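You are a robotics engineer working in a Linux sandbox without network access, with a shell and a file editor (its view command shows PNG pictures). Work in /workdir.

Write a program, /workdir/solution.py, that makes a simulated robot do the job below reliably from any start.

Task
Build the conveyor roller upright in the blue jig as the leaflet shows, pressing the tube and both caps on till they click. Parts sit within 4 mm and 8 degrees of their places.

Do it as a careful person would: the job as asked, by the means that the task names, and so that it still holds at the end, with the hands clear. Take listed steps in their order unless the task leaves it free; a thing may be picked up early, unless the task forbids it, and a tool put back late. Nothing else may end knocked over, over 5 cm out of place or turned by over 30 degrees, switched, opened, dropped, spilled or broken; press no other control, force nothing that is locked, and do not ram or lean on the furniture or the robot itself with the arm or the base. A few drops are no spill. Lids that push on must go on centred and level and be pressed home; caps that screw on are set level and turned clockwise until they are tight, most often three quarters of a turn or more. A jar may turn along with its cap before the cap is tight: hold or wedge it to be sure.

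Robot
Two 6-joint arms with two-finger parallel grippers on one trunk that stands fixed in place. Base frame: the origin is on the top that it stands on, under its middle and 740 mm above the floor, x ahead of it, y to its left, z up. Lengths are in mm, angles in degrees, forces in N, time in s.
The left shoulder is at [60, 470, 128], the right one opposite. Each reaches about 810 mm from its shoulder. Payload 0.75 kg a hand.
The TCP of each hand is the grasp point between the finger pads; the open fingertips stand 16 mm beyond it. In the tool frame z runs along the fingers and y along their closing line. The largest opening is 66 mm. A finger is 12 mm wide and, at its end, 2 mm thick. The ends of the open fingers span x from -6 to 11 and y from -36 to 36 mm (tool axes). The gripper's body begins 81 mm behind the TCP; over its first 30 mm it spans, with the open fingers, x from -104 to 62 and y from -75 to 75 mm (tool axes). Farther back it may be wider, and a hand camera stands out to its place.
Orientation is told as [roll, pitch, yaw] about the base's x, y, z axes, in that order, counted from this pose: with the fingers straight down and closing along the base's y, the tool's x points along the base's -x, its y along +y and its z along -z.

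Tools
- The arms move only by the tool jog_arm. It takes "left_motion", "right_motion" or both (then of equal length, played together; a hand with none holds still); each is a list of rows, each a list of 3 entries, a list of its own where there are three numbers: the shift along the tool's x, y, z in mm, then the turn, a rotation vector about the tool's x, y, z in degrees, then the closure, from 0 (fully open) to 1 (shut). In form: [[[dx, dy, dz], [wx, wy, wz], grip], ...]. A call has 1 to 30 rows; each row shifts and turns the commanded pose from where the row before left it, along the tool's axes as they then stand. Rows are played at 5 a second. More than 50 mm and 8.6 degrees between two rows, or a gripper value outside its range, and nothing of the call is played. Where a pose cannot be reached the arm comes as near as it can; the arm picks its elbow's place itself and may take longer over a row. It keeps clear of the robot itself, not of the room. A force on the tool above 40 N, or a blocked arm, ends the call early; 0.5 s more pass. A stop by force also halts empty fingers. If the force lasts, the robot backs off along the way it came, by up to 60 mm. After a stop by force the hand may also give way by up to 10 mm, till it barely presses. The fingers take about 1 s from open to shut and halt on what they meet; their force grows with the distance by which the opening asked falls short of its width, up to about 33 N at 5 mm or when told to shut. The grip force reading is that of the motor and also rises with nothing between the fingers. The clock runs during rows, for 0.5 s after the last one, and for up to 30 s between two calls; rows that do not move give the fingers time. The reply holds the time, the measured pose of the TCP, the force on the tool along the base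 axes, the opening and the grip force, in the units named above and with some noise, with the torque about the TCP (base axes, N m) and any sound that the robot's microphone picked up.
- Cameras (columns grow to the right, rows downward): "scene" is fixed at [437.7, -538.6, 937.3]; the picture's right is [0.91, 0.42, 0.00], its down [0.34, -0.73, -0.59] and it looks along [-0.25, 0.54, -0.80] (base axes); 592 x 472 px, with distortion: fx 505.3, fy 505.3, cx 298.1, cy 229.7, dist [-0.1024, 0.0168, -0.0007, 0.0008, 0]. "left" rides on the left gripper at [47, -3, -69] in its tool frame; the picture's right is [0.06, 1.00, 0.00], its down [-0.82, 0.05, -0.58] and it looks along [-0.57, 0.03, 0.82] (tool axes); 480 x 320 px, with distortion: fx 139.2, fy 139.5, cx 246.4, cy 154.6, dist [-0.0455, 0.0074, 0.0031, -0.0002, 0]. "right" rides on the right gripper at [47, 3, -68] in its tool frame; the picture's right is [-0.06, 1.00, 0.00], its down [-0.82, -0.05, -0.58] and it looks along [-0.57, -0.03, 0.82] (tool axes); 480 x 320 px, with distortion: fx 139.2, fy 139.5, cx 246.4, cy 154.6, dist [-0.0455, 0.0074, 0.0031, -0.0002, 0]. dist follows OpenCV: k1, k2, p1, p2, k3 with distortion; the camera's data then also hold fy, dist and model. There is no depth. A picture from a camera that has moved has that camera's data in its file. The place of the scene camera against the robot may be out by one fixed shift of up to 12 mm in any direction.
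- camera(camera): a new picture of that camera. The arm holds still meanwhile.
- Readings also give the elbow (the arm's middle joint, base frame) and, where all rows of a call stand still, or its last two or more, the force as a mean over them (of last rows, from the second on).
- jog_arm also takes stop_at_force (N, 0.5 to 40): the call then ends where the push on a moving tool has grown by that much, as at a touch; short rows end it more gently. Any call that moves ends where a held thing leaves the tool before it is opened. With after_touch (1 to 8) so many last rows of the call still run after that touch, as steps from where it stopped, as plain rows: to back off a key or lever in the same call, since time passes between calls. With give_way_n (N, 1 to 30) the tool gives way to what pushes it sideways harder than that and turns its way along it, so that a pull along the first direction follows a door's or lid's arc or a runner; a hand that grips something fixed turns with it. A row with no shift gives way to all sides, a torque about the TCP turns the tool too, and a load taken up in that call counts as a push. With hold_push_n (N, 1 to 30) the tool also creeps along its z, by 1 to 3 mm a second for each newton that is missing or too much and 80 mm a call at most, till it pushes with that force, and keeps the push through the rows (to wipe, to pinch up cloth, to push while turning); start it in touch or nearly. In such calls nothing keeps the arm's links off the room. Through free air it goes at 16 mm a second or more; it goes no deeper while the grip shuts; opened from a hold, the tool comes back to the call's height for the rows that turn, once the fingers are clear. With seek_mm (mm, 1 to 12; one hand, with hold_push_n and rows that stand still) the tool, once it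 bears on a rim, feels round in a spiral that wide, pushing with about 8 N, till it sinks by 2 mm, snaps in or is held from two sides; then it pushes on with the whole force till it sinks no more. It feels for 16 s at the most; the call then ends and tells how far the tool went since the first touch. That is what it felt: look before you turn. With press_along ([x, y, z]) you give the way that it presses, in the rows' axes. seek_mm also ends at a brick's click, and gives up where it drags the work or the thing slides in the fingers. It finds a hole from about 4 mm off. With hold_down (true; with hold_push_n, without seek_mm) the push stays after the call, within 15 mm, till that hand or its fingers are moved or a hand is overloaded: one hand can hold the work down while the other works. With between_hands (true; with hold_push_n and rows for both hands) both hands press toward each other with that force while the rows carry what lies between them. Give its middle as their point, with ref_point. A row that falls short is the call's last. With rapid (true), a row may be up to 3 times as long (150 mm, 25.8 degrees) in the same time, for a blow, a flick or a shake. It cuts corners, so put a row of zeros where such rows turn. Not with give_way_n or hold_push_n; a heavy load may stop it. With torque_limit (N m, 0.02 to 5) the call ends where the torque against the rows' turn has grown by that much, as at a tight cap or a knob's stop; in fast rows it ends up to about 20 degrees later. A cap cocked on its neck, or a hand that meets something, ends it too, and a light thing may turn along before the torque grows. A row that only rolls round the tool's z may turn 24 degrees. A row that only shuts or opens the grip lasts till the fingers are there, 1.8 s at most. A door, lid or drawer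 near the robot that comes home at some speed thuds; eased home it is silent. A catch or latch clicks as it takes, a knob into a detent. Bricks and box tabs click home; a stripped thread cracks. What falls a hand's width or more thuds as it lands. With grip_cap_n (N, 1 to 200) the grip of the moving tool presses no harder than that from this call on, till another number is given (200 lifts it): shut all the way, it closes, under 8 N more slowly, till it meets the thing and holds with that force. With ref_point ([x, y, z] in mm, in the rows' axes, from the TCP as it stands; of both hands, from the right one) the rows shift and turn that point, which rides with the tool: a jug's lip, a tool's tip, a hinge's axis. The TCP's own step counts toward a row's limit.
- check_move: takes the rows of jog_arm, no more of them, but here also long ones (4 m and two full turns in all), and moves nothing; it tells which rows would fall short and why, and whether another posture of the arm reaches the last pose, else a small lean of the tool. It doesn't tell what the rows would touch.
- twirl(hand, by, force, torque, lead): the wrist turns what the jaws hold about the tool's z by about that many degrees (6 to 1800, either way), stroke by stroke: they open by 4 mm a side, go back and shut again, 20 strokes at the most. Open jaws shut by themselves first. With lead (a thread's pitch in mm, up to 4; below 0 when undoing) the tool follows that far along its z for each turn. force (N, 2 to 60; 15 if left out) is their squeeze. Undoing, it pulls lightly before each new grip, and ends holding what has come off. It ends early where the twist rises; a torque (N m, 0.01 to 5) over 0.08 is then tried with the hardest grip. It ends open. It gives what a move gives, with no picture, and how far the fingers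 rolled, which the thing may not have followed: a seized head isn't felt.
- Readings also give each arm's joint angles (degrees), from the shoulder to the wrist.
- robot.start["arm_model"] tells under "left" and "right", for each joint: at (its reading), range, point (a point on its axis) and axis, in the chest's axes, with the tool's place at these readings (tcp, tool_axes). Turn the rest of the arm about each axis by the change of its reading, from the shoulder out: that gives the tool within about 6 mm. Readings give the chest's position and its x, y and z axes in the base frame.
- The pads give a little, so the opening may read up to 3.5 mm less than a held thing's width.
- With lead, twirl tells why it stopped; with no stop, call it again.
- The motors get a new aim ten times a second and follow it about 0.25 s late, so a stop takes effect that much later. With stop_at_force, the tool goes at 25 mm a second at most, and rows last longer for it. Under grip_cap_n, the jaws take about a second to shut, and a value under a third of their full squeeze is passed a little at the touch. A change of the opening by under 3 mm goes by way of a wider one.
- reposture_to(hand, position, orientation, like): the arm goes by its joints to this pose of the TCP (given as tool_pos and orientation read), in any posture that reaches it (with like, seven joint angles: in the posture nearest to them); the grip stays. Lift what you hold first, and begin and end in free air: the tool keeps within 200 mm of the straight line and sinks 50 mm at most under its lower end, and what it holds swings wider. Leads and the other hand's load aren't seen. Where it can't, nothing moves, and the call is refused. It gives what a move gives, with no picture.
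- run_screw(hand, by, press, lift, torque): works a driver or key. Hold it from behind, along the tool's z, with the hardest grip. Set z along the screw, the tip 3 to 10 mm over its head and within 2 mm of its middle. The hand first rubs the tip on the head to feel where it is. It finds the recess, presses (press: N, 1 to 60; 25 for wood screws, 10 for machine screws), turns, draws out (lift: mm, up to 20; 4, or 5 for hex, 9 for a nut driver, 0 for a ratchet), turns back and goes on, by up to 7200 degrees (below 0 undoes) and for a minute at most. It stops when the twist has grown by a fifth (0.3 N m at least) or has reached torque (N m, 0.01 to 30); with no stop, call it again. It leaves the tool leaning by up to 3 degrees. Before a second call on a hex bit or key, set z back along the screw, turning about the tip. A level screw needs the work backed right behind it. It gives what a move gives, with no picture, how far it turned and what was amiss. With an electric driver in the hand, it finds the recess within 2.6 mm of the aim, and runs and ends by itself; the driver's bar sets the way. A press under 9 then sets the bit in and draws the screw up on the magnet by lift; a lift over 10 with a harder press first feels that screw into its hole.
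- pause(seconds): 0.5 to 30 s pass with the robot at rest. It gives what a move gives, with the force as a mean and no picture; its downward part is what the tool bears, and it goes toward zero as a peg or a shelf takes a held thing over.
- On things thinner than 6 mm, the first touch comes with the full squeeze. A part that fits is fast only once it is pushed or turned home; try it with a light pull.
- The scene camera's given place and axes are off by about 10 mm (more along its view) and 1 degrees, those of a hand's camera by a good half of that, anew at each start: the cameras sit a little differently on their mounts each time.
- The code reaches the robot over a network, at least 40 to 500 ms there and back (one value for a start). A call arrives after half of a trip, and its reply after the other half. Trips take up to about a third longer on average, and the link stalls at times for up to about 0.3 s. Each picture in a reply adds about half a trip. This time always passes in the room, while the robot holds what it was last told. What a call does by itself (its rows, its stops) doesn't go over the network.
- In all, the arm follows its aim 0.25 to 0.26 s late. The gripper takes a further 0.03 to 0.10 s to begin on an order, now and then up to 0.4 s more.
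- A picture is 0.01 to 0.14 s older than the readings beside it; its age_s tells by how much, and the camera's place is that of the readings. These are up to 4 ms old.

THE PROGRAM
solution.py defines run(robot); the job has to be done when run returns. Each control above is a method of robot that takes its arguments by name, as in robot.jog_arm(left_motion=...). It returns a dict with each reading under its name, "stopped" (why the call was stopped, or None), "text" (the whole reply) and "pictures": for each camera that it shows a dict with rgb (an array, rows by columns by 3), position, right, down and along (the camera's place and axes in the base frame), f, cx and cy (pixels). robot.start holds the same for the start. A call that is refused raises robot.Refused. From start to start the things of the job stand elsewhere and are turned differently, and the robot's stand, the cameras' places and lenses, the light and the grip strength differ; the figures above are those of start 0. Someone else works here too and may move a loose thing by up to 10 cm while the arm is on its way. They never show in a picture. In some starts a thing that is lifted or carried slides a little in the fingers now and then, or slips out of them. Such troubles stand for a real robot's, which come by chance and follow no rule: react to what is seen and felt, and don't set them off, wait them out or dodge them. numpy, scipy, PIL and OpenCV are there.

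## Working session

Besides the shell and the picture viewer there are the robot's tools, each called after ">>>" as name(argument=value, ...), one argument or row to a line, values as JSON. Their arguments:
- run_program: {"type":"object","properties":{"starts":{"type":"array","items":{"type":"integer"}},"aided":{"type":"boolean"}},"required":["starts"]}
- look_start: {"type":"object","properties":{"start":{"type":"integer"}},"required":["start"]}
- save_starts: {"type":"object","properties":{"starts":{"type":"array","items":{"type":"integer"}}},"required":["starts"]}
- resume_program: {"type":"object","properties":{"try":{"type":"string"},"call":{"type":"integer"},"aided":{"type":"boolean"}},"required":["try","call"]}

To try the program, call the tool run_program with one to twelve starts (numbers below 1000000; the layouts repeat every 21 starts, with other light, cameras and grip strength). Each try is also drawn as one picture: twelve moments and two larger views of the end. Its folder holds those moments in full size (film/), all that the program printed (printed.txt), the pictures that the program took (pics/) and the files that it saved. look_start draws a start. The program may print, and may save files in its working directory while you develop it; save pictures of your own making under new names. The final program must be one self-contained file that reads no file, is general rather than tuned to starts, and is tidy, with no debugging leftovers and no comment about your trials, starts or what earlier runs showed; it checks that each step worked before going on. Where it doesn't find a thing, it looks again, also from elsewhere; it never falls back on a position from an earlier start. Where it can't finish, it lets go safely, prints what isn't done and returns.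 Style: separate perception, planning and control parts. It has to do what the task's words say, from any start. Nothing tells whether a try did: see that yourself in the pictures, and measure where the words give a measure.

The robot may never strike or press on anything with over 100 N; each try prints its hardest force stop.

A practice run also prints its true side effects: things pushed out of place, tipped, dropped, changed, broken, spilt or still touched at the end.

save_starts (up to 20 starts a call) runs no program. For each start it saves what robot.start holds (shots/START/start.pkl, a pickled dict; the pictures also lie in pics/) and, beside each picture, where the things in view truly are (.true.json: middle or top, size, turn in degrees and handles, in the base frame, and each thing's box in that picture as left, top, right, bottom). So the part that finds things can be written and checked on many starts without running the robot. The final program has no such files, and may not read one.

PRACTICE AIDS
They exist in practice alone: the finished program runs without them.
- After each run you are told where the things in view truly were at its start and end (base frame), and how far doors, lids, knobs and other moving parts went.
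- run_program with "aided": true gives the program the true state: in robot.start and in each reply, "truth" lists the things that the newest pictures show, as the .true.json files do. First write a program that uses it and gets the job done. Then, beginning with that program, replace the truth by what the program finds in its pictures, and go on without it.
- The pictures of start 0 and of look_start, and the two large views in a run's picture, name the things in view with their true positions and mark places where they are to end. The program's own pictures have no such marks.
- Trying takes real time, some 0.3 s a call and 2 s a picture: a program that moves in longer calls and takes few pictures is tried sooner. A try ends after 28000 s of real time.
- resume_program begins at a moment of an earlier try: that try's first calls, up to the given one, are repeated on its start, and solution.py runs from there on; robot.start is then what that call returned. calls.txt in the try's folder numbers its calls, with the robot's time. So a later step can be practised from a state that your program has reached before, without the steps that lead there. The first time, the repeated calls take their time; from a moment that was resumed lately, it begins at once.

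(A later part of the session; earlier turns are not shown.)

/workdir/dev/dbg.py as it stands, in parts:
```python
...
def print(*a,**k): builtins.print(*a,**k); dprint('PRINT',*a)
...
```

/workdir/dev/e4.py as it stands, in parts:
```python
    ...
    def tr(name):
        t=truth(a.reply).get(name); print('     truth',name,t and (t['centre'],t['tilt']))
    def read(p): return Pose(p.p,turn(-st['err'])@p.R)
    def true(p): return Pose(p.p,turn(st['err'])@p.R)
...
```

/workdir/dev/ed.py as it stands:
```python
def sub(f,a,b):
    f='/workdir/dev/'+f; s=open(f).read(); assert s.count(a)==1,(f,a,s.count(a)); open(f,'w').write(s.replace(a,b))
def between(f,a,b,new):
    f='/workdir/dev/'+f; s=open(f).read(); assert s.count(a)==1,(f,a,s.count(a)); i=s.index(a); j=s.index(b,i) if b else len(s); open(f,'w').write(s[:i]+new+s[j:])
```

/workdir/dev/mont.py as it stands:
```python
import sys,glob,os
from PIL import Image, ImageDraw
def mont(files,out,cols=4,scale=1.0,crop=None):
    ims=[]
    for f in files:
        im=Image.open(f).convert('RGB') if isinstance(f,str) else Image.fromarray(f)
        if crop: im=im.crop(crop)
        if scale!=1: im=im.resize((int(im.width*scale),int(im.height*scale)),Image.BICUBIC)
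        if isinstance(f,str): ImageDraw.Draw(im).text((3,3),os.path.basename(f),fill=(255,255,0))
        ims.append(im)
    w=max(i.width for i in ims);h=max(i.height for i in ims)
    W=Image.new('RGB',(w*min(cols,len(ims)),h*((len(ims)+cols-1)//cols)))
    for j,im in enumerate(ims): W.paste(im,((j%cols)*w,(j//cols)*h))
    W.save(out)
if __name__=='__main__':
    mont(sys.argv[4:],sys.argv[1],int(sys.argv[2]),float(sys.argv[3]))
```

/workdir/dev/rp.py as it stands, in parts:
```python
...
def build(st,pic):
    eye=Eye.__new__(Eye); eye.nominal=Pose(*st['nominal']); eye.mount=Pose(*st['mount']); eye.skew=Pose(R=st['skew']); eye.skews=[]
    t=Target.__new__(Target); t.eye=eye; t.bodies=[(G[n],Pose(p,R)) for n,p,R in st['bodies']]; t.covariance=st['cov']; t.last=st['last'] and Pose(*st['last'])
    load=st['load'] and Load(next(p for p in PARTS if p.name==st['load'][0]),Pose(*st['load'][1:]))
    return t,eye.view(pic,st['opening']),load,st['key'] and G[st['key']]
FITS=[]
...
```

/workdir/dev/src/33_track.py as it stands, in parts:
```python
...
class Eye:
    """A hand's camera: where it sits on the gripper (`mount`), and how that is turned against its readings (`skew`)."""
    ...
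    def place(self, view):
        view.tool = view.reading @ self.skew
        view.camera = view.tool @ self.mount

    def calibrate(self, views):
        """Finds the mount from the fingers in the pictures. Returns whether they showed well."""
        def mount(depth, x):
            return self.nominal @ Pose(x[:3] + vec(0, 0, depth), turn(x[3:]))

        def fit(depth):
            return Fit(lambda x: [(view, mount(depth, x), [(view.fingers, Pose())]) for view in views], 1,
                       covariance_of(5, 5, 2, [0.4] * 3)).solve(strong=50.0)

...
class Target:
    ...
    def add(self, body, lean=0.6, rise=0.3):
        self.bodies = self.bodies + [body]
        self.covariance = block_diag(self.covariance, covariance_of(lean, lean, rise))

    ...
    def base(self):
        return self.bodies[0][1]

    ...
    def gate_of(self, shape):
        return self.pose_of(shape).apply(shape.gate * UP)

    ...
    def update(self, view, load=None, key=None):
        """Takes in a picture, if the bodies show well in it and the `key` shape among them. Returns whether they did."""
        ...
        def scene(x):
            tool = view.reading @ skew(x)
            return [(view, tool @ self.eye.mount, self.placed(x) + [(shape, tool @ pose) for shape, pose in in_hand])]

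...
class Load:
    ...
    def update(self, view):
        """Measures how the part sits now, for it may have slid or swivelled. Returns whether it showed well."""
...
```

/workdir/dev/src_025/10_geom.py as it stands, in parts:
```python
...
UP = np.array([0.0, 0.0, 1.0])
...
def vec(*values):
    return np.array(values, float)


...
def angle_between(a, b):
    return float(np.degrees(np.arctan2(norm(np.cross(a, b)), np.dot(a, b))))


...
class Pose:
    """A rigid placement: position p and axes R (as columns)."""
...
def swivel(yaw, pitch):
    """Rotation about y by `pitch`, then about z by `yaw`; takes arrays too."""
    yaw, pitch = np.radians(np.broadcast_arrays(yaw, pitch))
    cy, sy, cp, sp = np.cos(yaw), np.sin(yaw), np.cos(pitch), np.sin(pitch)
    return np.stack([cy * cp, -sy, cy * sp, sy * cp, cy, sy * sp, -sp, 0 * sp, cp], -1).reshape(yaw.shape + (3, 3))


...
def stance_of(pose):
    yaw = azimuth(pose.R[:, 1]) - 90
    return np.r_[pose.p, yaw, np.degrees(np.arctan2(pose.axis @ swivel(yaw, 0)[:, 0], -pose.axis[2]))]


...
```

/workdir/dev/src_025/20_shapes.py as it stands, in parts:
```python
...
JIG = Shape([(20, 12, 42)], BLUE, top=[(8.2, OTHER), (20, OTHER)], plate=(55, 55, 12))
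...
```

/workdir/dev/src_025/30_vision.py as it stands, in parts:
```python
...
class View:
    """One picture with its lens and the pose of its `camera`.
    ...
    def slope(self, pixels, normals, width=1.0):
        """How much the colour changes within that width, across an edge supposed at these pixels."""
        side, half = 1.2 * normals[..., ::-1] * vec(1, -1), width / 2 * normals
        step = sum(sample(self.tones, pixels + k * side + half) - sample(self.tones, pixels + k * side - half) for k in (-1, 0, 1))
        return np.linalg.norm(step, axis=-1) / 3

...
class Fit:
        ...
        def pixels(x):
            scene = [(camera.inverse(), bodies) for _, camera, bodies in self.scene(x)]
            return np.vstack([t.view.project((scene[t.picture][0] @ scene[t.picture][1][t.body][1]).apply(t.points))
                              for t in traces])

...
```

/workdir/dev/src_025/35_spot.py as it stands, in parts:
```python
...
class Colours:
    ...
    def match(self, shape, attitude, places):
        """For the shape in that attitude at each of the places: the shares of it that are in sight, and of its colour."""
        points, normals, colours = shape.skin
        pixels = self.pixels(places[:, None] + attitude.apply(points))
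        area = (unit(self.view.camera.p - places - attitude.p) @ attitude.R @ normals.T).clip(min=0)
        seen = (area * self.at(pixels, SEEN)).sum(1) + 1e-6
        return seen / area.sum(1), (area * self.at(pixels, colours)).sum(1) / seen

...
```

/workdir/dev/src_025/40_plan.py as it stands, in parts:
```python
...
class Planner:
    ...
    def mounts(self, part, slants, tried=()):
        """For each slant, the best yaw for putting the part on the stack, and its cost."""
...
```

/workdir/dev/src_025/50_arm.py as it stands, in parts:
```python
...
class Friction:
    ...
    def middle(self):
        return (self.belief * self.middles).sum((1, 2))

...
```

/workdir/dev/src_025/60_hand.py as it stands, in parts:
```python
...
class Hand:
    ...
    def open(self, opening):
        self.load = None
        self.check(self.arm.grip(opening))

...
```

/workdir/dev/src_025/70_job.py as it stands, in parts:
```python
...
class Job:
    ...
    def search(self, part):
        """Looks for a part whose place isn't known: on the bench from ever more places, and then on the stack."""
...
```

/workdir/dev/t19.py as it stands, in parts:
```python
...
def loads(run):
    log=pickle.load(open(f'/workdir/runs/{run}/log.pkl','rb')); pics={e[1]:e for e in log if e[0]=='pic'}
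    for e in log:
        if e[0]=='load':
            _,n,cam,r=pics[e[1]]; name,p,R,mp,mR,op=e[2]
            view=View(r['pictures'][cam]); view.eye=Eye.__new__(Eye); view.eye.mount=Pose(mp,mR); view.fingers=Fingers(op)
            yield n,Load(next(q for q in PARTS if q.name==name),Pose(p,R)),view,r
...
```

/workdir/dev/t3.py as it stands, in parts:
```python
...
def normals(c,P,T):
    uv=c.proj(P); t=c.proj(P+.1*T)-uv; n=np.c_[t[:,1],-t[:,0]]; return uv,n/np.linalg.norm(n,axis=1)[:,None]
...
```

```bash
cd /workdir/runs/028_start48; a=$(grep -n 'deliver yellow' debug.txt | head -1| cut -d: -f1); sed -n "$a,\$p" debug.txt | cut -c1-190 | grep -v "^      follow" | head -120
```

```text
== deliver yellow cap left real 435 truth ([50.0, -104.0, 55.0], 0)
  pic37 load True (array([-0.3,  0. ,  0.4,  0.1, -0.5,  0. ]), 80, 198) [80] H [ 2.5  0.2 38.1] slant -0.3 truth ([260.0, 169.0, 251.0], 5)
  pic37 target True d [-2.2  1.3  3.2] yaw 0.1 dskew [-0.8  0.7  0.1] own [-0.2 -0.1  0.   0.   0.   0.  -0.1 -0.1  0. ] sup [65 83  0 97] [67 54  0 88] skew [-4.3 -0.9 -2.7] base [234.3 203
 - peep ([260.0, 169.0, 251.0], 5)
      peep t292.8 c205 p [255.  169.  263.1] err [ 0.1  0.7 -0.9] [ 0.3 -0.3 -0.2] F [ 4.9 -8.8  4.2] w 34.8 foot [253.8 171.6 225. ]
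  pic38 load True (array([-0.2,  0.1,  0.5, -0.2, -0.7, -0. ]), 82, 198) [84] H [ 1.9  0.4 38.6] slant -1.1 truth ([257.0, 169.0, 236.0], 2)
  pic38 target True d [-0.5 -0.9  0.5] yaw 0.0 dskew [ 0.   0.1 -0.1] own [-0.   0.   0.   0.   0.   0.  -0.1  0.   0. ] sup [69 67  0 92] [66 53  0 85] skew [-4.3 -0.9 -2.8] base [233.8 202
 - enter ([257.0, 169.0, 236.0], 2)
      enter t295.0 c207 p [232.3 201.9 263.3] err [-2.5  0.3  0.2] [-0.4  0.2 -0. ] F [ 3.6 -6.   3.7] w 34.8 foot [230.8 203.8 224.7]
  pic39 load True (array([ 0.2, -0. , -0.3, -0.8,  0.6, -0. ]), 81, 199) [83] H [ 2.4  0.8 38.3] slant -0.4 truth ([235.0, 202.0, 237.0], 3)
  pic39 target True d [-0.3 -0.8  0.1] yaw 0.5 dskew [-0.1  0.  -0.4] own [ 0. -0. -0.  0.  0.  0.  0. -0.  0.] sup [86  0  0 92] [52  0  5 42] skew [-4.5 -0.9 -3.2] base [233.5 202.1  -0.5]
      lower t296.7 c209 p [234.9 201.6 258.7] err [ 0.3  0.9 -0.4] [-0.1  0.2  0. ] F [ 0.8 -0.4  3.6] w 34.8 foot [233.2 203.7 220.4]
      lower t297.8 c210 p [235.2 200.7 255.4] err [ 0.6 -0.   0.4] [ 0.1 -0.2 -0.1] F [ 2.6 -2.3  3.2] w 34.8 foot [233.8 203.  217.1]
      lower t298.9 c211 p [234.4 200.3 250.7] err [-0.2 -0.4 -0.1] [-0.3 -0.1  0.2] F [ 4.5 -5.6  2.8] w 34.8 foot [232.9 202.3 212.4]
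      lower t299.8 c212 p [235.4 200.2 246.1] err [ 0.8 -0.5 -1.3] [-0.   0.  -0.2] F [ 0.3 -1.6  3.4] w 34.8 foot [233.9 202.4 207.8]
      lower t300.8 c213 p [235.2 200.8 243.9] err [ 0.6  0.1 -0.2] [-0.   0.   0.2] F [ 5.3 -5.7  2.7] w 34.8 foot [233.6 203.  205.6]
      lower t301.8 c214 p [234.8 200.7 240.2] err [ 0.2 -0.  -0.6] [-0.1 -0.   0.1] F [ 2.4 -3.5  3.1] w 34.8 foot [233.3 202.8 201.9]
      lower t302.8 c215 p [234.9 200.5 237.3] err [ 0.3 -0.2 -0.1] [-0.2 -0.1  0. ] F [ 2.  -3.3  3.5] w 34.8 foot [233.4 202.6 199. ]
      lower t303.8 c216 p [234.9 200.2 234.7] err [ 0.3 -0.5  0.6] [-0.2 -0.2 -0.1] F [ 1.8 -1.3  3.2] w 34.8 foot [233.5 202.3 196.4]
      lower t304.8 c217 p [234.8 200.7 231.7] err [ 0.2 -0.   0.9] [-0.1 -0.1  0. ] F [ 2.4 -3.   3.4] w 34.8 foot [233.3 202.9 193.4]
 - enter ([238.0, 201.0, 205.0], 3)
      lower t305.7 c218 p [235.2 199.7 223.3] err [ 0.3 -0.6 -1.5] [0.1 0.1 0. ] F [ 0.5 -0.2  3.6] w 34.8 foot [233.6 202.  185. ]
  pic40 load True (array([-0.1, -0. ,  0.4, -0.3, -0.2,  0. ]), 81, 198) [82] H [ 2.2  0.9 38.7] slant -0.6 truth ([238.0, 200.0, 196.0], 3)
  pic40 target True d [ 0.1 -0.  -0.1] yaw 0.0 dskew [-0.1  0.   0.1] own [-0. -0.  0.  0.  0.  0. -0. -0.  0.] sup [86  0  0 79] [52  0  5 43] skew [-4.6 -0.9 -3.1] base [233.5 202.1  -0.6]
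      lower t307.4 c220 p [236.  200.4 220.7] err [ 1. -0.  0.] [-0.1 -0.  -0.1] F [ 2.8 -4.7  4.9] w 34.8 foot [234.5 202.4 182.1]
      lower t308.4 c221 p [236.1 200.4 217.8] err [ 1.1 -0.  -0.3] [-0.1 -0.1  0. ] F [ 2.5 -3.   4.3] w 34.8 foot [234.6 202.4 179.2]
      settle t309.4 c222 p [235.1 200.  217.1] err [ 0.1 -0.4  0. ] [ 0.1 -0.1 -0.1] F [ 3.4 -3.9  5. ] w 34.8 foot [233.6 202.1 178.5]
      lower t310.4 c223 p [235.3 200.5 213.9] err [ 0.3  0.1 -0.4] [ 0.1 -0.1  0. ] F [ 1.9 -4.8  2.2] w 34.8 foot [233.8 202.6 175.3]
      lower t311.4 c224 p [235.3 200.3 211.3] err [ 0.3 -0.1 -0.2] [-0.  -0.2  0.2] F [ 2.7 -3.6  2.7] w 34.8 foot [233.9 202.4 172.7]
      lower t312.4 c225 p [235.  200.2 208.9] err [ 0.  -0.2  0.2] [-0.1 -0.1  0.2] F [ 0.6 -2.1  3.9] w 34.8 foot [233.5 202.2 170.3]
      lower t313.4 c226 p [235.1 200.5 206.3] err [0.1 0.1 0.5] [-0.1 -0.1  0.3] F [ 0.6 -0.4  4.2] w 34.8 foot [233.6 202.5 167.7]
      lower t314.5 c227 p [234.9 200.5 203.6] err [-0.1  0.1  0.6] [-0.1 -0.1  0.1] F [ 1.2 -1.2  4. ] w 34.8 foot [233.4 202.5 165. ]
 - push_home ([238.0, 201.0, 177.0], 2)
      press c228 p [235.2 199.9 202.5] F [-0.3 -1.   6.6] w 34.8
      press c229 p [235.3 199.9 201.6] F [ 2.  -1.6 12.1] w 34.8
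   !! jog_arm call 230 t 317.4 stopped None heard snap, pop
      press c230 p [236.2 200.2 200.8] F [ 2.5 -3.  17.3] w 34.8
 - let_go ([239.0, 201.0, 174.0], 1)
      relax t318.4 c231 p [236.2 200.3 200.8] err [0.  0.1 0. ] [0. 0. 0.] F [ 0.2 -2.2  3.3] w 34.8 foot [234.9 202.3 162.1]
   grip 66.0 -> 65.8 0.1
      rise t321.4 c233 p [236.7 200.6 241. ] err [ 0.5  0.3 -2. ] [-0.   0.   0.3] F [-1.7  2.9 -4.6] w 65.8
== inspect yellow cap left real 480 truth ([237.0, 201.0, 174.0], 0)
  pic41 target True d [-0.1 -0.1  0.3] yaw 0.0 dskew [-0.   0.1  0. ] own [ 0.1  0.   0.   0.   0.   0.   0.1  0.  -0.  -0.4 -0.2  2. ] sup [84 58  0 50 91] [ 52  55   4  12 204] skew [-4.6 
== press_again tube left real 482 truth ([237.0, 201.0, 124.0], 0)
PRINT A latch is open; pressing the tube again.
== look_over_stack tube left real 482 truth ([237.0, 201.0, 124.0], 0)
   grip 66.0 -> 65.8 0.1
  pic42 target True d [-0.3  0.2  3.9] yaw 0.5 dskew [-1.  1.  0.] own [-0.2 -0.4 -0.   0.   0.   0.   0.   0.5  0.  -0.1 -0.2  0. ] sup [74 69 50 90 88] [ 54  55   4  21 192] skew [-4.7 -0.
 - grasp None
      grasp t329.6 c239 p [236.3 201.5 202.9] err [0.1 1.1 0.5] [ 0.1 -0.1 -0. ] F [ 0.5 -1.3  3.1] w 65.8
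  pic43 target True d [-0.8 -0.6 -0.7] yaw 0.2 dskew [0.1 0.  0.1] own [-0.1  0.   0.   0.2  0.1  0.  -0.1 -0.  -0.  -0.1  0.  -0. ] sup [68 59 66 90 73] [ 57  57   9  21 177] skew [-4.6 -0.
      lower t331.9 c241 p [235.8 201.3 192.8] err [ 0.5  1.3 -0.8] [0.2 0.1 0.3] F [1.3 0.  4. ] w 65.8
      lower t332.9 c242 p [234.7 200.1 184.4] err [-0.6  0.1  0.1] [-0.1  0.   0.2] F [ 1.3 -0.7  3.7] w 65.8
      lower t333.8 c243 p [235.3 199.8 175. ] err [-0.  -0.2  0. ] [-0.1  0.  -0.2] F [ 0.3 -0.6  4. ] w 65.8
      lower t334.8 c244 p [235.5 200.5 165.2] err [ 0.2  0.5 -0.5] [ 0.1  0.1 -0.2] F [ 0.2 -1.7  3.7] w 65.8
  pic44 target True d [-0.1 -0.1  0.3] yaw 0.1 dskew [0.1 0.1 0.1] own [ 0.  -0.1  0.1 -0.1  0.2  0.   0.1 -0.  -0.   0.  -0.1 -0. ] sup [57 79 72 90 65] [ 59  53  22  21 166] skew [-4.5 -0.
      relax t336.7 c246 p [235.9 201.4 164.5] err [ 0.4  0.9 -0.7] [ 0.1  0.  -0. ] F [-1.7  1.6 -2.3] w 65.8
   !! jog_arm call 247 t 338.6 stopped None heard snap
   grip 0 -> 49.2 32.7
 - push_home ([239.0, 202.0, 125.0], 1)
 - let_go ([239.0, 202.0, 125.0], 1)
      relax t339.6 c248 p [236.2 201.9 164.9] err [0.3 0.2 0.1] [0. 0. 0.] F [-1.3  0.5 -1.4] w 49.2 foot [234.6 203.8  77.4]
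   grip 66.0 -> 66.0 0.0
      rise t343.0 c250 p [237.  201.6 241.4] err [ 0.3 -0.3 -1.6] [0.2 0.1 0.3] F [-1.2  1.  -4.5] w 66.0
== fetch red cap left real 506 truth ([367.0, 216.0, 10.0], 0)
  plan ('left', 0.0, array([369.9, 213.3,  23. , -30. ,   0. ]), True) pose [367.3 214.8   0. ] [0. 0. 1.]
   grip 42.4 -> 42.0 0.0
  pic45 target True d [-1.4  1.2  1.9] yaw -0.0 dskew [-0.1  1.2 -0. ] own [] sup [93] [46] skew [-4.2  0.  -2.8] base [363.3 218.6   1.9]
 - grasp None
      grasp t356.3 c257 p [365.4 217.   47. ] err [-0.5 -0.1  0.1] [ 0.1  0.1 -0.1] F [ 2.5 -0.1  3.5] w 42.0
  pic46 target True d [ 1.9 -0.1 -2. ] yaw -0.0 dskew [-0.4 -0.3  0. ] own [] sup [85] [48] skew [-4.6 -0.2 -2.8] base [365.2 218.5  -0.2]
      lower t357.8 c259 p [367.  217.3  39.2] err [-0.8  0.3  0.3] [-0.1  0.2 -0.1] F [-1.2  0.6  2.5] w 42.0
      lower t358.8 c260 p [368.1 217.6  30.6] err [ 0.3  0.6 -0.3] [-0.1 -0.1 -0.1] F [ 1.7 -1.3  2.7] w 42.0
      lower t359.7 c261 p [367.8 215.8  23.2] err [-0.  -1.2  0.4] [ 0.  -0.1 -0.1] F [ 1.3 -0.9  2.4] w 42.0
  pic47 target True d [ 0.2 -0.3  0.7] yaw 0.0 dskew [ 0.1 -0.2  0. ] own [] sup [72] [50] skew [-4.5 -0.4 -2.7] base [365.4 218.3   0.5]
      relax t361.1 c263 p [367.2 215.7  22.5] err [-0.6 -0.1 -0.7] [0.1 0.1 0.1] F [-3.2  1.5 -0.6] w 42.0
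   grip 0 -> 19.5 33.3
      lift t363.7 c265 p [367.6 215.5  28.1] err [ 0.3  0.2 -2.6] [0.2 0.1 0.1] F [-0.8  0.6 -4.7] w 19.5 foot [365.1 217.    6.1]
      lift t365.3 c266 p [367.5 216.   67.2] err [ 0.2  0.7 -0.5] [ 0.2  0.1 -0.1] F [-0.7  0.3 -5.7] w 19.5 foot [365.  217.5  45.2]
  pic48 load True (array([-1. ,  0. ,  1.3, -0.6, -1.5, -0. ]), 88, 35) [15] H [ 1.6  0.2 23.2] slant -1.3 truth ([368.0, 216.0, 55.0], 0)
== deliver red cap left real 528 truth ([368.0, 216.0, 55.0], 0)
  pic49 load True (array([ 0. ,  0.2,  0.1, -0.2, -1.1, -0. ]), 82, 34) [14] H [ 1.4  0.4 23.3] slant -2.4 truth ([251.0, 178.0, 246.0], 2)
  pic49 target True d [-0.3  1.3  4.2] yaw 0.5 dskew [-0.1  0.4  0. ] own [-0.1 -0.1 -0.   0.   0.   0.   0.   0.   0.  -0.1  0.   0.1] sup [71 75  0  0 88] [ 57  54   0   0 176] skew [-4.6 
 - peep ([251.0, 178.0, 246.0], 2)
      peep t375.5 c271 p [247.6 180.9 251.2] err [-0.2  1.  -2.8] [ 0.5  0.6 -0.3] F [-0.5  0.3  0.2] w 19.5 foot [246.3 183.2 228. ]
  pic50 load True (array([ 0.1, -0. , -0.2, -0.2, -0.1, -0. ]), 74, 35) [12] H [ 1.4  0.4 23.1] slant -2.5 truth ([250.0, 181.0, 238.0], 4)
  pic50 target True d [-0.6 -0.2  0.1] yaw 0.2 dskew [-0.   0.  -0.2] own [-0.  0. -0.  0.  0.  0.  0.  0.  0. -0.  0.  0.] sup [62 72  0  0 81] [ 59  54   0   0 176] skew [-4.6 -0.3 -2.9] b
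 - enter ([250.0, 181.0, 238.0], 4)
      enter t377.6 c273 p [235.1 201.4 253.6] err [ 0.8 -0.9  1.7] [-0.4 -0.4 -0. ] F [ 3.3 -5.8  4.2] w 19.5 foot [234.  203.3 230.5]
  pic51 load True (array([ 0.2, -0.2,  0.2, -0.3, -0.2, -0. ]), 55, 34) (array([-3.6,  0.3,  4.4,  0. , 11.5, -0. ]), 78, 33) [5, 10] H [ 0.6  0.7 27.6] slant 9.0 truth ([238.0, 201.0, 240.0
  pic51 target True d [ 1.4 -0.8  0.1] yaw 0.2 dskew [-0.2 -0.3 -0.2] own [-0.1 -0.4 -0.   0.3  0.7  0.   0.   0.2  0.  -0.1 -0.4  0. ] sup [ 70  90 100  75  88] [ 54  11  26  16 153] skew [
      lower t379.7 c275 p [230.5 206.3 253.1] err [-0.7 -0.7  2.6] [-0.2 -0.2  0. ] F [ 2.6 -5.7  4.3] w 19.5 foot [232.6 203.1 225.8]
      lower t380.7 c276 p [231.3 207.6 247.6] err [0.1 0.6 0.2] [-0.1 -0.1  0.1] F [-0.3 -0.3  4.1] w 19.5 foot [233.4 204.5 220.3]
      lower t381.7 c277 p [231.1 207.  243.9] err [-0.1  0.  -0.3] [ 0.2  0.1 -0.1] F [0.9 0.1 2.9] w 19.5 foot [233.1 204.  216.5]
      lower t382.7 c278 p [230.7 208.1 241. ] err [-0.5  1.1  0.4] [-0.3 -0.1  0.1] F [ 4.7 -5.3  3.1] w 19.5 foot [232.8 204.9 213.7]
      lower t383.9 c279 p [231.  207.8 235.6] err [-0.2  0.8 -1.6] [-0.1  0.  -0.1] F [-0.4 -1.5  3.3] w 19.5 foot [233.  204.7 208.3]
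      lower t384.9 c280 p [231.4 207.6 232.9] err [ 0.2  0.6 -1. ] [-0.   0.1  0.1] F [ 1.3 -0.2  3.7] w 19.5 foot [233.4 204.5 205.5]
      lower t385.8 c281 p [231.2 207.7 229.8] err [-0.   0.7 -0.7] [ 0.  -0.   0.1] F [ 2.2 -2.8  4.2] w 19.5 foot [233.3 204.6 202.4]
      lower t386.8 c282 p [231.1 206.1 227. ] err [-0.1 -0.9 -0.2] [-0.3 -0.1 -0.4] F [ 0.9 -1.6  5.4] w 19.5 foot [233.2 202.9 199.7]
 - push_home ([235.0, 205.0, 214.0], 8)
      press c283 p [231.2 206.  226.6] F [ 1.6 -1.2  6.2] w 19.5
      press c284 p [231.4 205.6 225.9] F [ 1.8 -1.8  7.1] w 19.5
      press c285 p [230.5 206.8 222.2] F [ 1.3 -0.9  3.7] w 19.5
      press c286 p [231.  206.7 220.6] F [ 0.1 -1.5  3.7] w 19.5
      press c287 p [231.  206.1 219.5] F [ 1.2 -0.2  3.9] w 19.5
      press c288 p [230.8 206.4 217.7] F [ 1.6 -0.5  4.5] w 19.5
      press c289 p [231.2 206.  216.8] F [ 1.6 -0.6  4.6] w 19.5
      press c290 p [231.2 205.7 216.2] F [ 0.8 -1.9  7.3] w 19.5
      press c291 p [231.9 205.1 215.5] F [ 2.8 -2.4  9.4] w 19.5
      press c292 p [231.8 205.1 214. ] F [ 3.2 -4.6 14.4] w 19.5
 - let_go ([236.0, 204.0, 201.0], 8)
      relax t397.6 c293 p [231.6 205.  214.3] err [-0.2 -0.1  0.3] [-0.1  0.  -0. ] F [ 0.6 -0.8  2.6] w 19.5 foot [233.7 201.6 187. ]
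   grip 42.4 -> 42.5 0.1
      rise t400.3 c295 p [232.3 205.3 242.5] err [ 0.2  0.2 -0.5] [-0.   0.1  0.4] F [-0.5  2.7 -5.9] w 42.5
== inspect red cap left real 588 truth ([237.0, 202.0, 201.0], 0)
  pic52 target True d [-0.7  0.4 -0.3] yaw 0.2 dskew [ 0.1  0.4 -0.2] own [ 0.1  0.1  0.  -0.   0.1 -0.   0.2  0.1 -0.   0.1  0.   0.  -1.2 -1.1  0.9] sup [63  0 60 89 79 68] [ 68   0  20  2
== press_again red cap left real 590 truth ([237.0, 202.0, 201.0], 0)
PRINT A latch is open; pressing the red cap again.
== look_over_stack red cap left real 590 truth ([237.0, 202.0, 201.0], 0)
   grip 42.4 -> 42.5 0.1
```

```bash
cd /workdir/dev; cat off.py; cat t24.py; cat t26.py; python t26.py 028_start48 200,90,300,190 6 3 48 50 51 2>&1 | tail -3
```

```text
import glob,pickle,json,sys,time
for f in sorted(glob.glob('/workdir/dev/src/[1-4]*.py')): exec(compile(open(f).read(),f,'exec'))
from PIL import Image, ImageDraw
from mont import mont
np.set_printoptions(precision=2, suppress=True, linewidth=200)
def readpose(r,side): return Pose(r[side+'_tool_pos'],Rotation.from_euler('xyz',r[side+'_orientation'],degrees=True).as_matrix()@FINGERS_DOWN)
def overlay(fit,i=0,box=None,z=3,size=110):
    tr=[t for t in fit.traces() if t[0]==i]; view=fit.scene(fit.x)[i][0]
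    if box is None:
        P=tr[0][5]; c=(P.max(0)+P.min(0))/2 if len(P) else view.middle; box=np.r_[c-size/2,c+size/2].round().astype(int)
    im=Image.fromarray((255*(view.rgb/255.)**.7).astype(np.uint8)).crop(tuple(box)); im=im.resize((int(im.width*z),int(im.height*z)),Image.BICUBIC); d=ImageDraw.Draw(im)
    for t in tr:
        for u,v in (t[5]+.5-box[:2])*z: d.ellipse([u-.6,v-.6,u+.6,v+.6],fill=[(255,0,255),(0,255,255),(255,255,0),(255,128,0)][t[1]%4])
    return np.array(im)
# calibration over saved starts (single picture)
from rp import *
out={}
t=time.time()
for s in list(range(40))+list(range(100,160)):
    st=pickle.load(open(f'/workdir/shots/{s}/start.pkl','rb'))
    for side in ('left','right'):
        eye=Eye(st['pictures'][side],readpose(st,side)); v=eye.view(st['pictures'][side],st[side+'_gripper_width'])
        FITS.clear(); ok=eye.calibrate([v]); f=max(FITS,key=lambda f:f.merit)
        out[s,side]=(eye.mount.p-eye.nominal.p,f.support[0],ok)
print('%.1fs'%(time.time()-t))
pickle.dump(out,open(sys.argv[1],'wb'))
print('low',[(k,v[0].round(1),round(float(v[1]),2)) for k,v in out.items() if v[1]<0.85])
d=np.array([v[0] for v in out.values() if v[1]>=.85]); print(d.mean(0),d.std(0),d.min(0),d.max(0))
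# crops of logged pictures: python t26.py run x0,y0,x1,y1 zoom cols n...
from rp import *
run=sys.argv[1]; box=tuple(map(int,sys.argv[2].split(','))); z=float(sys.argv[3]); cols=int(sys.argv[4]); ns=list(map(int,sys.argv[5:]))
log=pickle.load(open(f'/workdir/runs/{run}/log.pkl','rb')); ims=[]
for e in log:
    if e[0]=='pic' and e[1] in ns:
        im=Image.fromarray(e[3]['pictures'][e[2]]['rgb']).crop(box); ims.append(np.array(im.resize((int(im.width*z),int(im.height*z)),Image.BICUBIC)))
mont(ims,'/tmp/m.png',cols,1)
```

View /tmp/m.png

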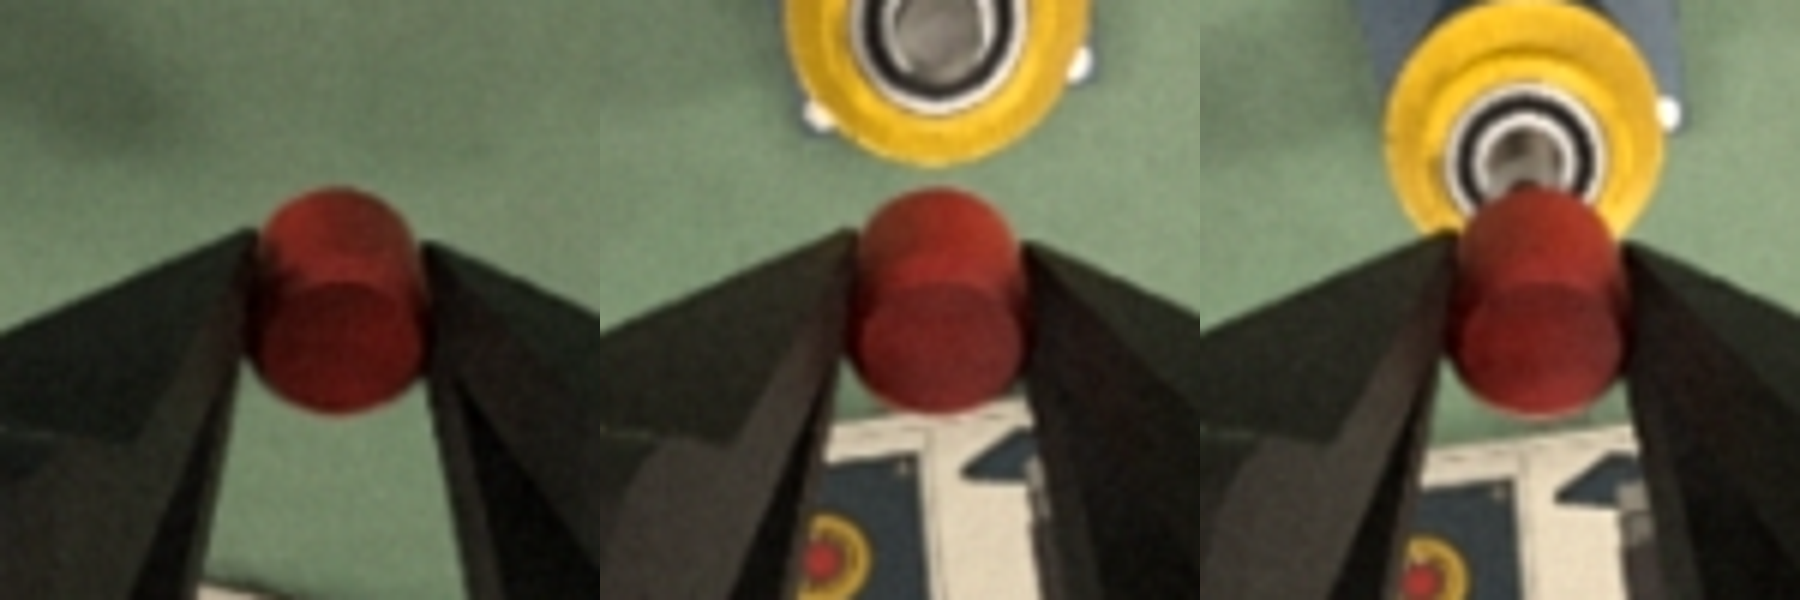

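```bash
cd /workdir/dev; cat > t29.py <<'EOF'
# replay deliveries with another edge estimator: error of (load centre - jig) against truth
from rp import *
import off,os
power=float(sys.argv[1]); runs=sorted(sum([glob.glob(f'/workdir/runs/{r}*') for r in sys.argv[2:]],[]))
if power>0:
    _init=View.__init__
    def init(self,pic):
        _init(self,pic); self.lin=cv2.GaussianBlur((self.rgb.astype(np.float32)/128)**power*128,(0,0),0.6)
    View.__init__=init
    def edges(self,pixels,normals,reach):
        t = np.arange(-reach - 0.5, reach + 0.51, 0.25)
        P=pixels[:, None] + t[:, None] * normals[:, None]
        s = self.slope(P, normals[:, None])[:,2:-2]
        tones,self.tones=self.tones,self.lin
        g = self.slope(P, normals[:, None]); self.tones=tones
        g = (g[:, :-2] + 2 * g[:, 1:-1] + g[:, 2:]) / 4
        a, b, c, t = g[:, :-2], g[:, 1:-1], g[:, 2:], t[2:-2]
        score = np.where((b >= a) & (b >= c), np.sqrt(s) * np.exp(-0.5 * (t / reach) ** 2), 0)
        at = np.arange(len(g)), score.argmax(1)
        offset = t[at[1]] + 0.125 * (a[at] - c[at]) / np.minimum(a[at] - 2 * b[at] + c[at], -1e-6)
        return offset, np.where(score[at] > 0, s[at], 0)
    View.edges=edges
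if os.environ.get('PATCH'): exec(open(os.environ['PATCH']).read())
KEY={'spindle':'steel','pulley':'black','tube':'roller','yellow cap':'yellow','red cap':'red'}
res={}; mounts=[]
for run in runs:
    log=pickle.load(open(run+'/log.pkl','rb')); pics={e[1]:e for e in log if e[0]=='pic'}
    sts=[(e[1],pickle.loads(e[2])) for e in log if e[0]=='target']; lds={e[1]:e[2] for e in log if e[0]=='load'}
    T=[{t['name'].split()[0]:t for t in pics[n][3].get('truth') or []} for n in sorted(pics)]
    jig=[t['yellow']['centre'] for t in T if 'yellow' in t and abs(t['yellow']['centre'][2]-174)<1]
    if not jig: continue
    jig=np.median(jig,0)*vec(1,1,0); eyes={}
    for n,st in sts:
        side=pics[n][2]
        if side not in eyes:
            eye=Eye.__new__(Eye); eye.nominal=eye.mount=Pose(*st['nominal']); eye.skew=Pose(); eye.skews=[]
            eye.calibrate([eye.view(pics[k][3]['pictures'][side],pics[k][3][side+'_gripper_width']) for k in range(1,7) if pics[k][2]==side]); eyes[side]=eye.mount; mounts.append(np.r_[eye.mount.p-eye.nominal.p,max(FITS[-13:],key=lambda f:f.merit).share])
    done=set()
    for i,(n,st) in enumerate(sts):
        if st['load'] and st['last'] is None and st['load'][0] not in done:
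            name=st['load'][0]; done.add(name); side=pics[n][2]
            st['mount']=(eyes[side].p,eyes[side].R)
            t,view,load,key=build(st,pics[n][3]['pictures'][side]); load.pose=Pose(*lds[n][1:3])
            for k in (n,n+1):
                view=t.eye.view(pics[k][3]['pictures'][side],pics[k][3][side+'_gripper_width']); FITS.clear()
                load.update(view); ls=max(f.share for f in FITS); ok=t.update(view,load,key)
            if not ok: print(run,name,'fail'); continue
            t.eye.place(view); P=view.tool@load.pose; tr=T[n][KEY[name]]
            c=load.part.shape.middle(P); g=t.gate_of(load.part.gates[0]); gz=g[2]-t.base.p[2]
            err=(c-g)-(vec(*tr['centre'])-jig-gz*UP); f=swivel(stance_of(view.tool)[3],0)
            res.setdefault(name,[]).append(np.r_[err@f,c[2]-tr['centre'][2],t.base.p[2],100*ls,100*t.fit.share,angle_between(P.axis,UP)-tr['tilt']])
print('power',power,'mount',np.mean(mounts,0),np.std(mounts,0))
print('err x y z | load z | base z | load share, target share, tilt')
for k,v in res.items(): print(k.ljust(11),len(v),np.mean(v,0).round(1),np.std(v,0).round(1))
EOF
(python t29.py 0 028 021 > /tmp/a0 2>&1; python t29.py 2.2 028 021 > /tmp/a2 2>&1) & python t29.py 1 028 021 > /tmp/a1 2>&1; python t29.py 1.5 028 021 > /tmp/a15 2>&1; wait; cat /tmp/a0 /tmp/a1 /tmp/a15 /tmp/a2
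```

```text
Traceback (most recent call last):
  File "/workdir/dev/t29.py", line 37, in <module>
    eye.calibrate([eye.view(pics[k][3]['pictures'][side],pics[k][3][side+'_gripper_width']) for k in range(1,7) if pics[k][2]==side]); eyes[side]=eye.mount; mounts.append(np.r_[eye.mount.p-eye.nominal.p,max(FITS[-13:],key=lambda f:f.merit).share])
                                                         ~~~~~~~~~~^^^^^^^^^^^^^^^^^^^^^^^
KeyError: 'right_gripper_width'
Traceback (most recent call last):
  File "/workdir/dev/t29.py", line 37, in <module>
    eye.calibrate([eye.view(pics[k][3]['pictures'][side],pics[k][3][side+'_gripper_width']) for k in range(1,7) if pics[k][2]==side]); eyes[side]=eye.mount; mounts.append(np.r_[eye.mount.p-eye.nominal.p,max(FITS[-13:],key=lambda f:f.merit).share])
                                                         ~~~~~~~~~~^^^^^^^^^^^^^^^^^^^^^^^
KeyError: 'right_gripper_width'
Traceback (most recent call last):
  File "/workdir/dev/t29.py", line 37, in <module>
    eye.calibrate([eye.view(pics[k][3]['pictures'][side],pics[k][3][side+'_gripper_width']) for k in range(1,7) if pics[k][2]==side]); eyes[side]=eye.mount; mounts.append(np.r_[eye.mount.p-eye.nominal.p,max(FITS[-13:],key=lambda f:f.merit).share])
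                                                         ~~~~~~~~~~^^^^^^^^^^^^^^^^^^^^^^^
KeyError: 'right_gripper_width'
Traceback (most recent call last):
  File "/workdir/dev/t29.py", line 37, in <module>
    eye.calibrate([eye.view(pics[k][3]['pictures'][side],pics[k][3][side+'_gripper_width']) for k in range(1,7) if pics[k][2]==side]); eyes[side]=eye.mount; mounts.append(np.r_[eye.mount.p-eye.nominal.p,max(FITS[-13:],key=lambda f:f.merit).share])
                                                         ~~~~~~~~~~^^^^^^^^^^^^^^^^^^^^^^^
KeyError: 'right_gripper_width'
```

```bash
cd /workdir/dev; python - <<'EOF'
from ed import *
sub('t29.py',"pics[k][3][side+'_gripper_width']) for k in range","66.0) for k in range")
sub('t29.py',"pics[k][3][side+'_gripper_width']); FITS","st['opening']); FITS")
EOF
(python t29.py 0 028 021 > /tmp/a0 2>&1; python t29.py 2.2 028 021 > /tmp/a2 2>&1) & python t29.py 1 028 021 > /tmp/a1 2>&1; python t29.py 1.5 028 021 > /tmp/a15 2>&1; wait; cat /tmp/a0 /tmp/a1 /tmp/a15 /tmp/a2
```

```text
/workdir/runs/028_start43 tube fail
/workdir/runs/028_start43 yellow cap fail
power 0.0 mount [ 1.57 -1.19 -2.31  0.97] [3.94 3.63 4.98 0.02]
err x y z | load z | base z | load share, target share, tilt
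spindle     17 [-0.3 -0.2  2.4  0.5 -1.9 75.7 70.2 -0.9] [1.8 1.7 2.2 1.4 1.9 4.9 5.7 1. ]
pulley      17 [ 0.1 -0.   3.  -0.4 -3.4 68.5 83.1 -1.1] [0.9 0.9 3.1 1.7 2.9 5.4 8.1 0.9]
tube        16 [-0.2  0.1  5.2  0.4 -4.8 84.3 70.7 -0.6] [1.3 1.  2.1 1.4 2.9 7.3 5.4 0.5]
yellow cap  16 [ 0.7 -0.1  1.9  0.1 -1.8 77.8 79.  -1.2] [1.  1.  1.  2.  2.3 5.4 9.1 1. ]
red cap     17 [ 1.1 -0.1 -3.6 -2.4  1.2 84.4 74.7 -3.5] [1.6 0.6 1.9 2.2 1.9 9.5 5.9 1.3]
power 1.0 mount [ 1.66 -1.22 -2.66  0.97] [3.94 3.64 5.01 0.02]
err x y z | load z | base z | load share, target share, tilt
spindle     17 [-0.8 -0.6  3.8  1.  -2.8 77.  76.2 -0.8] [2.  1.4 2.  1.4 1.9 4.9 7.  1.1]
pulley      17 [-0.1 -0.1  3.8  0.2 -3.6 70.9 84.  -1. ] [0.9 0.8 2.9 1.7 2.8 4.8 6.9 0.9]
tube        17 [-0.3  0.   5.   0.9 -4.1 86.6 69.5 -0.5] [1.2 0.9 2.2 1.3 2.7 3.  5.9 0.5]
yellow cap  17 [ 0.5 -0.1  1.8  0.8 -1.  79.  83.4 -0.8] [ 1.3  1.   2.7  1.9  3.3  5.6 10.6  1. ]
red cap     17 [ 0.9 -0.1 -3.1 -1.7  1.5 85.4 75.1 -3.4] [1.5 0.6 1.6 2.  1.5 7.8 4.9 1.3]
power 1.5 mount [ 1.78 -1.24 -3.    0.97] [3.95 3.65 5.03 0.02]
err x y z | load z | base z | load share, target share, tilt
spindle     17 [-0.6 -0.7  1.3 -1.9 -3.2 76.3 82.8 -0.5] [ 3.   1.5 13.8 13.5  1.5  6.8  6.   1.2]
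pulley      17 [-0.2 -0.2  4.4  0.8 -3.7 71.4 83.8 -0.9] [1.3 0.6 2.6 1.7 2.5 4.1 7.6 0.9]
tube        17 [-0.8  0.   4.6  1.4 -3.3 82.  69.4 -0.5] [1.  0.9 3.  1.3 3.4 5.6 5.3 0.5]
yellow cap  17 [ 0.3 -0.3  2.6  1.3 -1.3 77.8 81.  -0.6] [1.3 1.  3.7 1.9 3.8 6.1 8.7 1. ]
red cap     17 [ 0.7 -0.2 -2.8 -1.2  1.6 82.4 73.7 -2.6] [1.3 0.6 1.6 2.  1.5 6.7 4.9 2.7]
power 2.2 mount [ 1.91 -1.25 -3.39  0.96] [3.96 3.66 5.06 0.03]
err x y z | load z | base z | load share, target share, tilt
spindle     17 [-0.8 -0.8  2.6 -1.5 -4.  75.8 86.8 -0.5] [ 3.1  1.2 13.9 13.7  1.8  6.2  3.9  1.2]
pulley      17 [-0.6 -0.4  5.5  1.4 -4.  69.7 83.1 -0.8] [0.7 0.6 2.4 1.8 2.3 4.  6.9 0.9]
tube        17 [-0.8  0.1  4.8  1.8 -3.  75.  68.1 -0.5] [0.8 1.1 2.9 1.3 3.4 6.7 5.5 0.4]
yellow cap  17 [ 0.1 -0.2  5.6  1.5 -4.1 75.5 71.6 -0.5] [1.5 0.8 4.3 2.  4.3 8.4 7.2 1.5]
red cap     17 [ 0.5 -0.2 -2.1 -0.4  1.7 78.6 72.  -2.3] [1.2 0.7 1.5 1.9 1.5 7.  5.6 2.8]
```

```bash
cd /workdir/dev; cat > /tmp/p1.py <<'EOF'
JIG.plate=(54.2,54.2,12)
EOF
cat > /tmp/p2.py <<'EOF'
JIG.plate=(54.2,54.2,12)
_b=build
def build(st,pic):
    st['cov'][2,2]=1.5**2
    return _b(st,pic)
EOF
cat > /tmp/p3.py <<'EOF'
_b=build
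def build(st,pic):
    st['cov'][2,2]=0.7**2
    return _b(st,pic)
EOF
(PATCH=/tmp/p1.py python t29.py 1 028 021 > /tmp/a0 2>&1; PATCH=/tmp/p3.py python t29.py 1 028 021 > /tmp/a2 2>&1) & PATCH=/tmp/p2.py python t29.py 1 028 021 > /tmp/a1 2>&1; wait; cat /tmp/a0 /tmp/a1 /tmp/a2; python - <<'EOF'
import json,glob
for t in json.load(open(glob.glob('/workdir/shots/1/pics/*scene.true.json')[0])): print(t)
EOF
```

```text
power 1.0 mount [ 1.66 -1.22 -2.66  0.97] [3.94 3.64 5.01 0.02]
err x y z | load z | base z | load share, target share, tilt
spindle     17 [-0.8 -0.9  1.9  0.9 -1.  77.  75.6 -0.2] [2.8 1.2 1.6 1.4 1.6 4.9 6.1 1.4]
pulley      17 [-0.1 -0.2  1.6  0.2 -1.4 70.9 83.7 -0.9] [0.8 0.6 2.4 1.7 2.5 4.8 6.6 0.8]
tube        17 [-0.5  0.   3.6  0.9 -2.7 86.6 69.8 -0.2] [0.7 0.9 3.  1.3 3.3 3.  6.2 0.7]
yellow cap  17 [ 0.4 -0.3  1.2  0.8 -0.5 79.  84.8 -0.7] [1.2 1.  1.  1.9 1.9 5.6 7.5 1.1]
red cap     17 [ 0.7 -0.2 -3.1 -1.7  1.5 85.4 75.7 -3.4] [1.4 0.6 1.6 2.  1.6 7.8 4.7 1.3]
power 1.0 mount [ 1.66 -1.22 -2.66  0.97] [3.94 3.64 5.01 0.02]
err x y z | load z | base z | load share, target share, tilt
spindle     17 [-0.8 -0.8  1.7  0.9 -0.7 77.  75.3 -0.2] [2.7 1.2 1.4 1.4 1.5 4.9 6.5 1.3]
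pulley      17 [-0.1 -0.2  2.   0.2 -1.8 70.9 84.  -0.9] [0.8 0.7 2.  1.7 2.  4.8 5.7 0.9]
tube        17 [-0.5  0.1  3.6  0.9 -2.6 86.6 69.7 -0.3] [1.  1.  2.8 1.3 3.1 3.  6.3 0.6]
yellow cap  17 [ 0.3 -0.2  2.   0.8 -1.3 79.  84.4 -0.9] [1.2 1.  1.8 1.9 2.3 5.6 8.  1.1]
red cap     17 [ 0.6 -0.2 -2.5 -1.7  0.8 85.4 76.7 -3.4] [1.4 0.5 1.5 2.  1.6 7.8 5.3 1.3]
power 1.0 mount [ 1.66 -1.22 -2.66  0.97] [3.94 3.64 5.01 0.02]
err x y z | load z | base z | load share, target share, tilt
spindle     17 [ 0.4 -0.2  1.7  1.  -0.7 77.  73.4 -0.4] [2.  1.9 1.4 1.4 0.3 4.9 7.3 1.2]
pulley      17 [-0.1 -0.3  2.7  0.2 -2.5 70.9 84.  -0.9] [0.7 0.7 2.3 1.7 2.1 4.8 6.7 0.9]
tube        17 [-0.3  0.1  3.8  0.9 -2.9 86.6 69.1 -0.5] [0.8 0.9 2.9 1.3 3.1 3.  6.4 0.5]
yellow cap  17 [ 0.2 -0.1  2.4  0.8 -1.6 79.  82.3 -1. ] [1.2 1.  1.5 1.9 1.9 5.6 7.6 1. ]
red cap     17 [ 0.5 -0.2 -1.7 -1.7  0.  85.4 75.4 -3.4] [1.5 0.6 1.9 2.  1.7 7.8 5.4 1.2]
time_s
things
```

```bash
cd /workdir/dev; cat > t30.py <<'EOF'
import re,sys,glob,numpy as np
rows={}
def arr(s): return np.array(s.replace(',',' ').split(),float)
H={'spindle':195,'pulley':46,'tube':100,'yellow cap':27.7,'red cap':20}
for run in sys.argv[1:]:
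  for f in sorted(glob.glob(f'/workdir/runs/{run}*/debug.txt')):
    part=None; step=None; prev=''
    for l in open(f):
        m=re.match(r'== (\w+) (.*) (left|right) real',l)
        if m: step,part=m.group(1),m.group(2)
        m=re.match(r'  plan \(.(\w+)',l)
        if m: side=m.group(1)
        m=re.search(r'target True.*base \[([^\]]*)\]',l)
        if m: base=arr(m.group(1))
        m=re.search(r'load True.*truth \(\[([^\]]*)\]',l)
        if m and step=='fetch' and 'lift' in prev:
            ft=arr(re.search(r'foot \[([^\]]*)\]',prev).group(1)); tr=arr(m.group(1))
            r=np.hypot(ft[0]-60,ft[1]-(470 if side=='left' else -470))
            rows.setdefault(part,[]).append((r,base[2],ft[2]-(tr[2]-H[part]/2)))
        prev=l
for p,r in rows.items():
    r=np.array(r); r=r[r[:,0].argsort()]; print(p,'\n  r',r[:,0].round(),'\n  vis base',r[:,1],'\n  foot-true',r[:,2].round(1))
EOF
python t30.py 028 021
```

```text
spindle 
  r [153. 154. 162. 212. 311. 426. 427. 428. 435. 437. 437. 437. 437. 437.
 438. 438. 439. 440.] 
  vis base [-0.3 -0.3  0.6  0.3  0.9  1.5  0.6  0.   1.4  1.8  1.1 -0.1 -0.4  2.6
 -1.5  0.7  0.2 -0.9] 
  foot-true [-0.6  0.1  1.9  0.5  0.3  1.8  0.7  0.   0.6  2.9  0.9 -0.5 -1.1  3.3
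 -1.3  0.7  0.1 -0.4]
pulley 
  r [183. 230. 241. 242. 254. 262. 273. 317. 318. 341. 361. 377. 387. 390.
 390. 412. 534.] 
  vis base [-0.7 -1.6  1.   0.7 -0.7  1.   0.4 -3.4 -3.   0.8  1.   2.3 -3.9 -0.3
 -0.4  1.8 -0.1] 
  foot-true [-0.8 -1.2 -0.1  0.2  0.1  1.   0.9 -3.5 -3.3  0.6  0.7  2.8 -4.3  0.
 -0.2  0.5  0. ]
tube 
  r [316. 335. 336. 347. 348. 363. 367. 396. 400. 403. 404. 409. 417. 425.
 523. 524. 629.] 
  vis base [ 1.   1.3 -0.7  2.4  1.4 -1.1 -1.  -0.8  0.9 -1.6 -0.4 -6.  -1.8 -1.7
  2.1  0.8  1.7] 
  foot-true [ 0.5  0.9 -0.8  1.9  0.5 -1.4 -1.2 -0.9  1.2 -1.6 -0.3 -6.5 -1.8 -2.2
  2.1  0.   0.9]
yellow cap 
  r [177. 231. 231. 308. 309. 319. 363. 511. 516. 532. 561. 568. 568. 572.
 576. 580. 622.] 
  vis base [ 1.1  1.5  1.3  3.2  1.7  0.2  2.9  2.2 -3.6 -0.7  0.7  4.6  4.7  0.
 -3.2 -0.8 -4. ] 
  foot-true [ 0.6 -0.1  1.1  2.4  1.6 -0.   2.8  1.1 -4.   1.1  0.5  2.2  5.5  0.1
 -2.8 -1.9 -4.4]
red cap 
  r [205. 218. 222. 226. 293. 294. 312. 365. 371. 387. 387. 393. 396. 397.
 466. 527. 564.] 
  vis base [-1.2 -4.2 -1.8 -4.   1.  -0.6  0.5 -0.2 -0.4 -0.8 -1.  -2.7  0.5 -0.8
 -1.3 -0.6  3.1] 
  foot-true [-1.2 -4.8 -2.2 -4.3  0.5 -1.6  0.  -0.9 -0.5 -0.9 -1.  -2.5  0.2 -1.1
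 -1.2 -0.6  3.3]
```

```bash
cd /workdir/dev; python - <<'EOF'
from ed import *
sub('t30.py',"ft[2]-(tr[2]-H[part]/2))","ft[2]-(tr[2]-H[part]/2)-arr(re.search(r'array\\(\\[([^\\]]*)\\]',l).group(1))[2])")
EOF
python t30.py 028 021 | grep -v -A0 "vis base" | tr -d '\n' | sed 's/\]\([a-z]\)/]\n\1/g' | sed 's/  */ /g'
```

```text
spindle r [153. 154. 162. 212. 311. 426. 427. 428. 435. 437. 437. 437. 437. 437. 438. 438. 439. 440.] -- -1.5 0.7 0.2 -0.9] foot-true [-0.5 -0.4 0.2 0.1 1.1 2.3 0.7 0.4 0.7 1. 0.6 0.1 -0.2 3. -1.2 0.5 0.5 0.4]
pulley r [183. 230. 241. 242. 254. 262. 273. 317. 318. 341. 361. 377. 387. 390. 390. 412. 534.] -- -0.4 1.8 -0.1] foot-true [-0.6 -1.7 -0. -0.3 -2.3 0.9 1.2 -3.9 -3.7 -0.4 0.3 2.6 -4.7 -0.6 -0.1 0.8 -0.3]
tube r [316. 335. 336. 347. 348. 363. 367. 396. 400. 403. 404. 409. 417. 425. 523. 524. 629.] -- 2.1 0.8 1.7] foot-true [ 0.5 1.3 -0.2 2. 0.8 -0.7 -1. -0.6 1.3 -1.7 0.5 -6.4 -1.2 -1.9 2.4 0.1 1.5]
yellow cap r [177. 231. 231. 308. 309. 319. 363. 511. 516. 532. 561. 568. 568. 572. 576. 580. 622.] -- -3.2 -0.8 -4. ] foot-true [-0.4 -0. 1.2 1.1 0.8 -1.3 3.2 1.2 -4.4 -1.3 -0.1 2.4 5.2 0.2 -4.2 -2.4 -5. ]
red cap r [205. 218. 222. 226. 293. 294. 312. 365. 371. 387. 387. 393. 396. 397. 466. 527. 564.] -- -1.3 -0.6 3.1] foot-true [-2.1 -5.1 -4.6 -4. 0. -2.7 -0.1 -2.4 -1.5 -1.5 -2.1 -3.6 -1.1 -1.5 -1.6 -2.2 2.7]
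```

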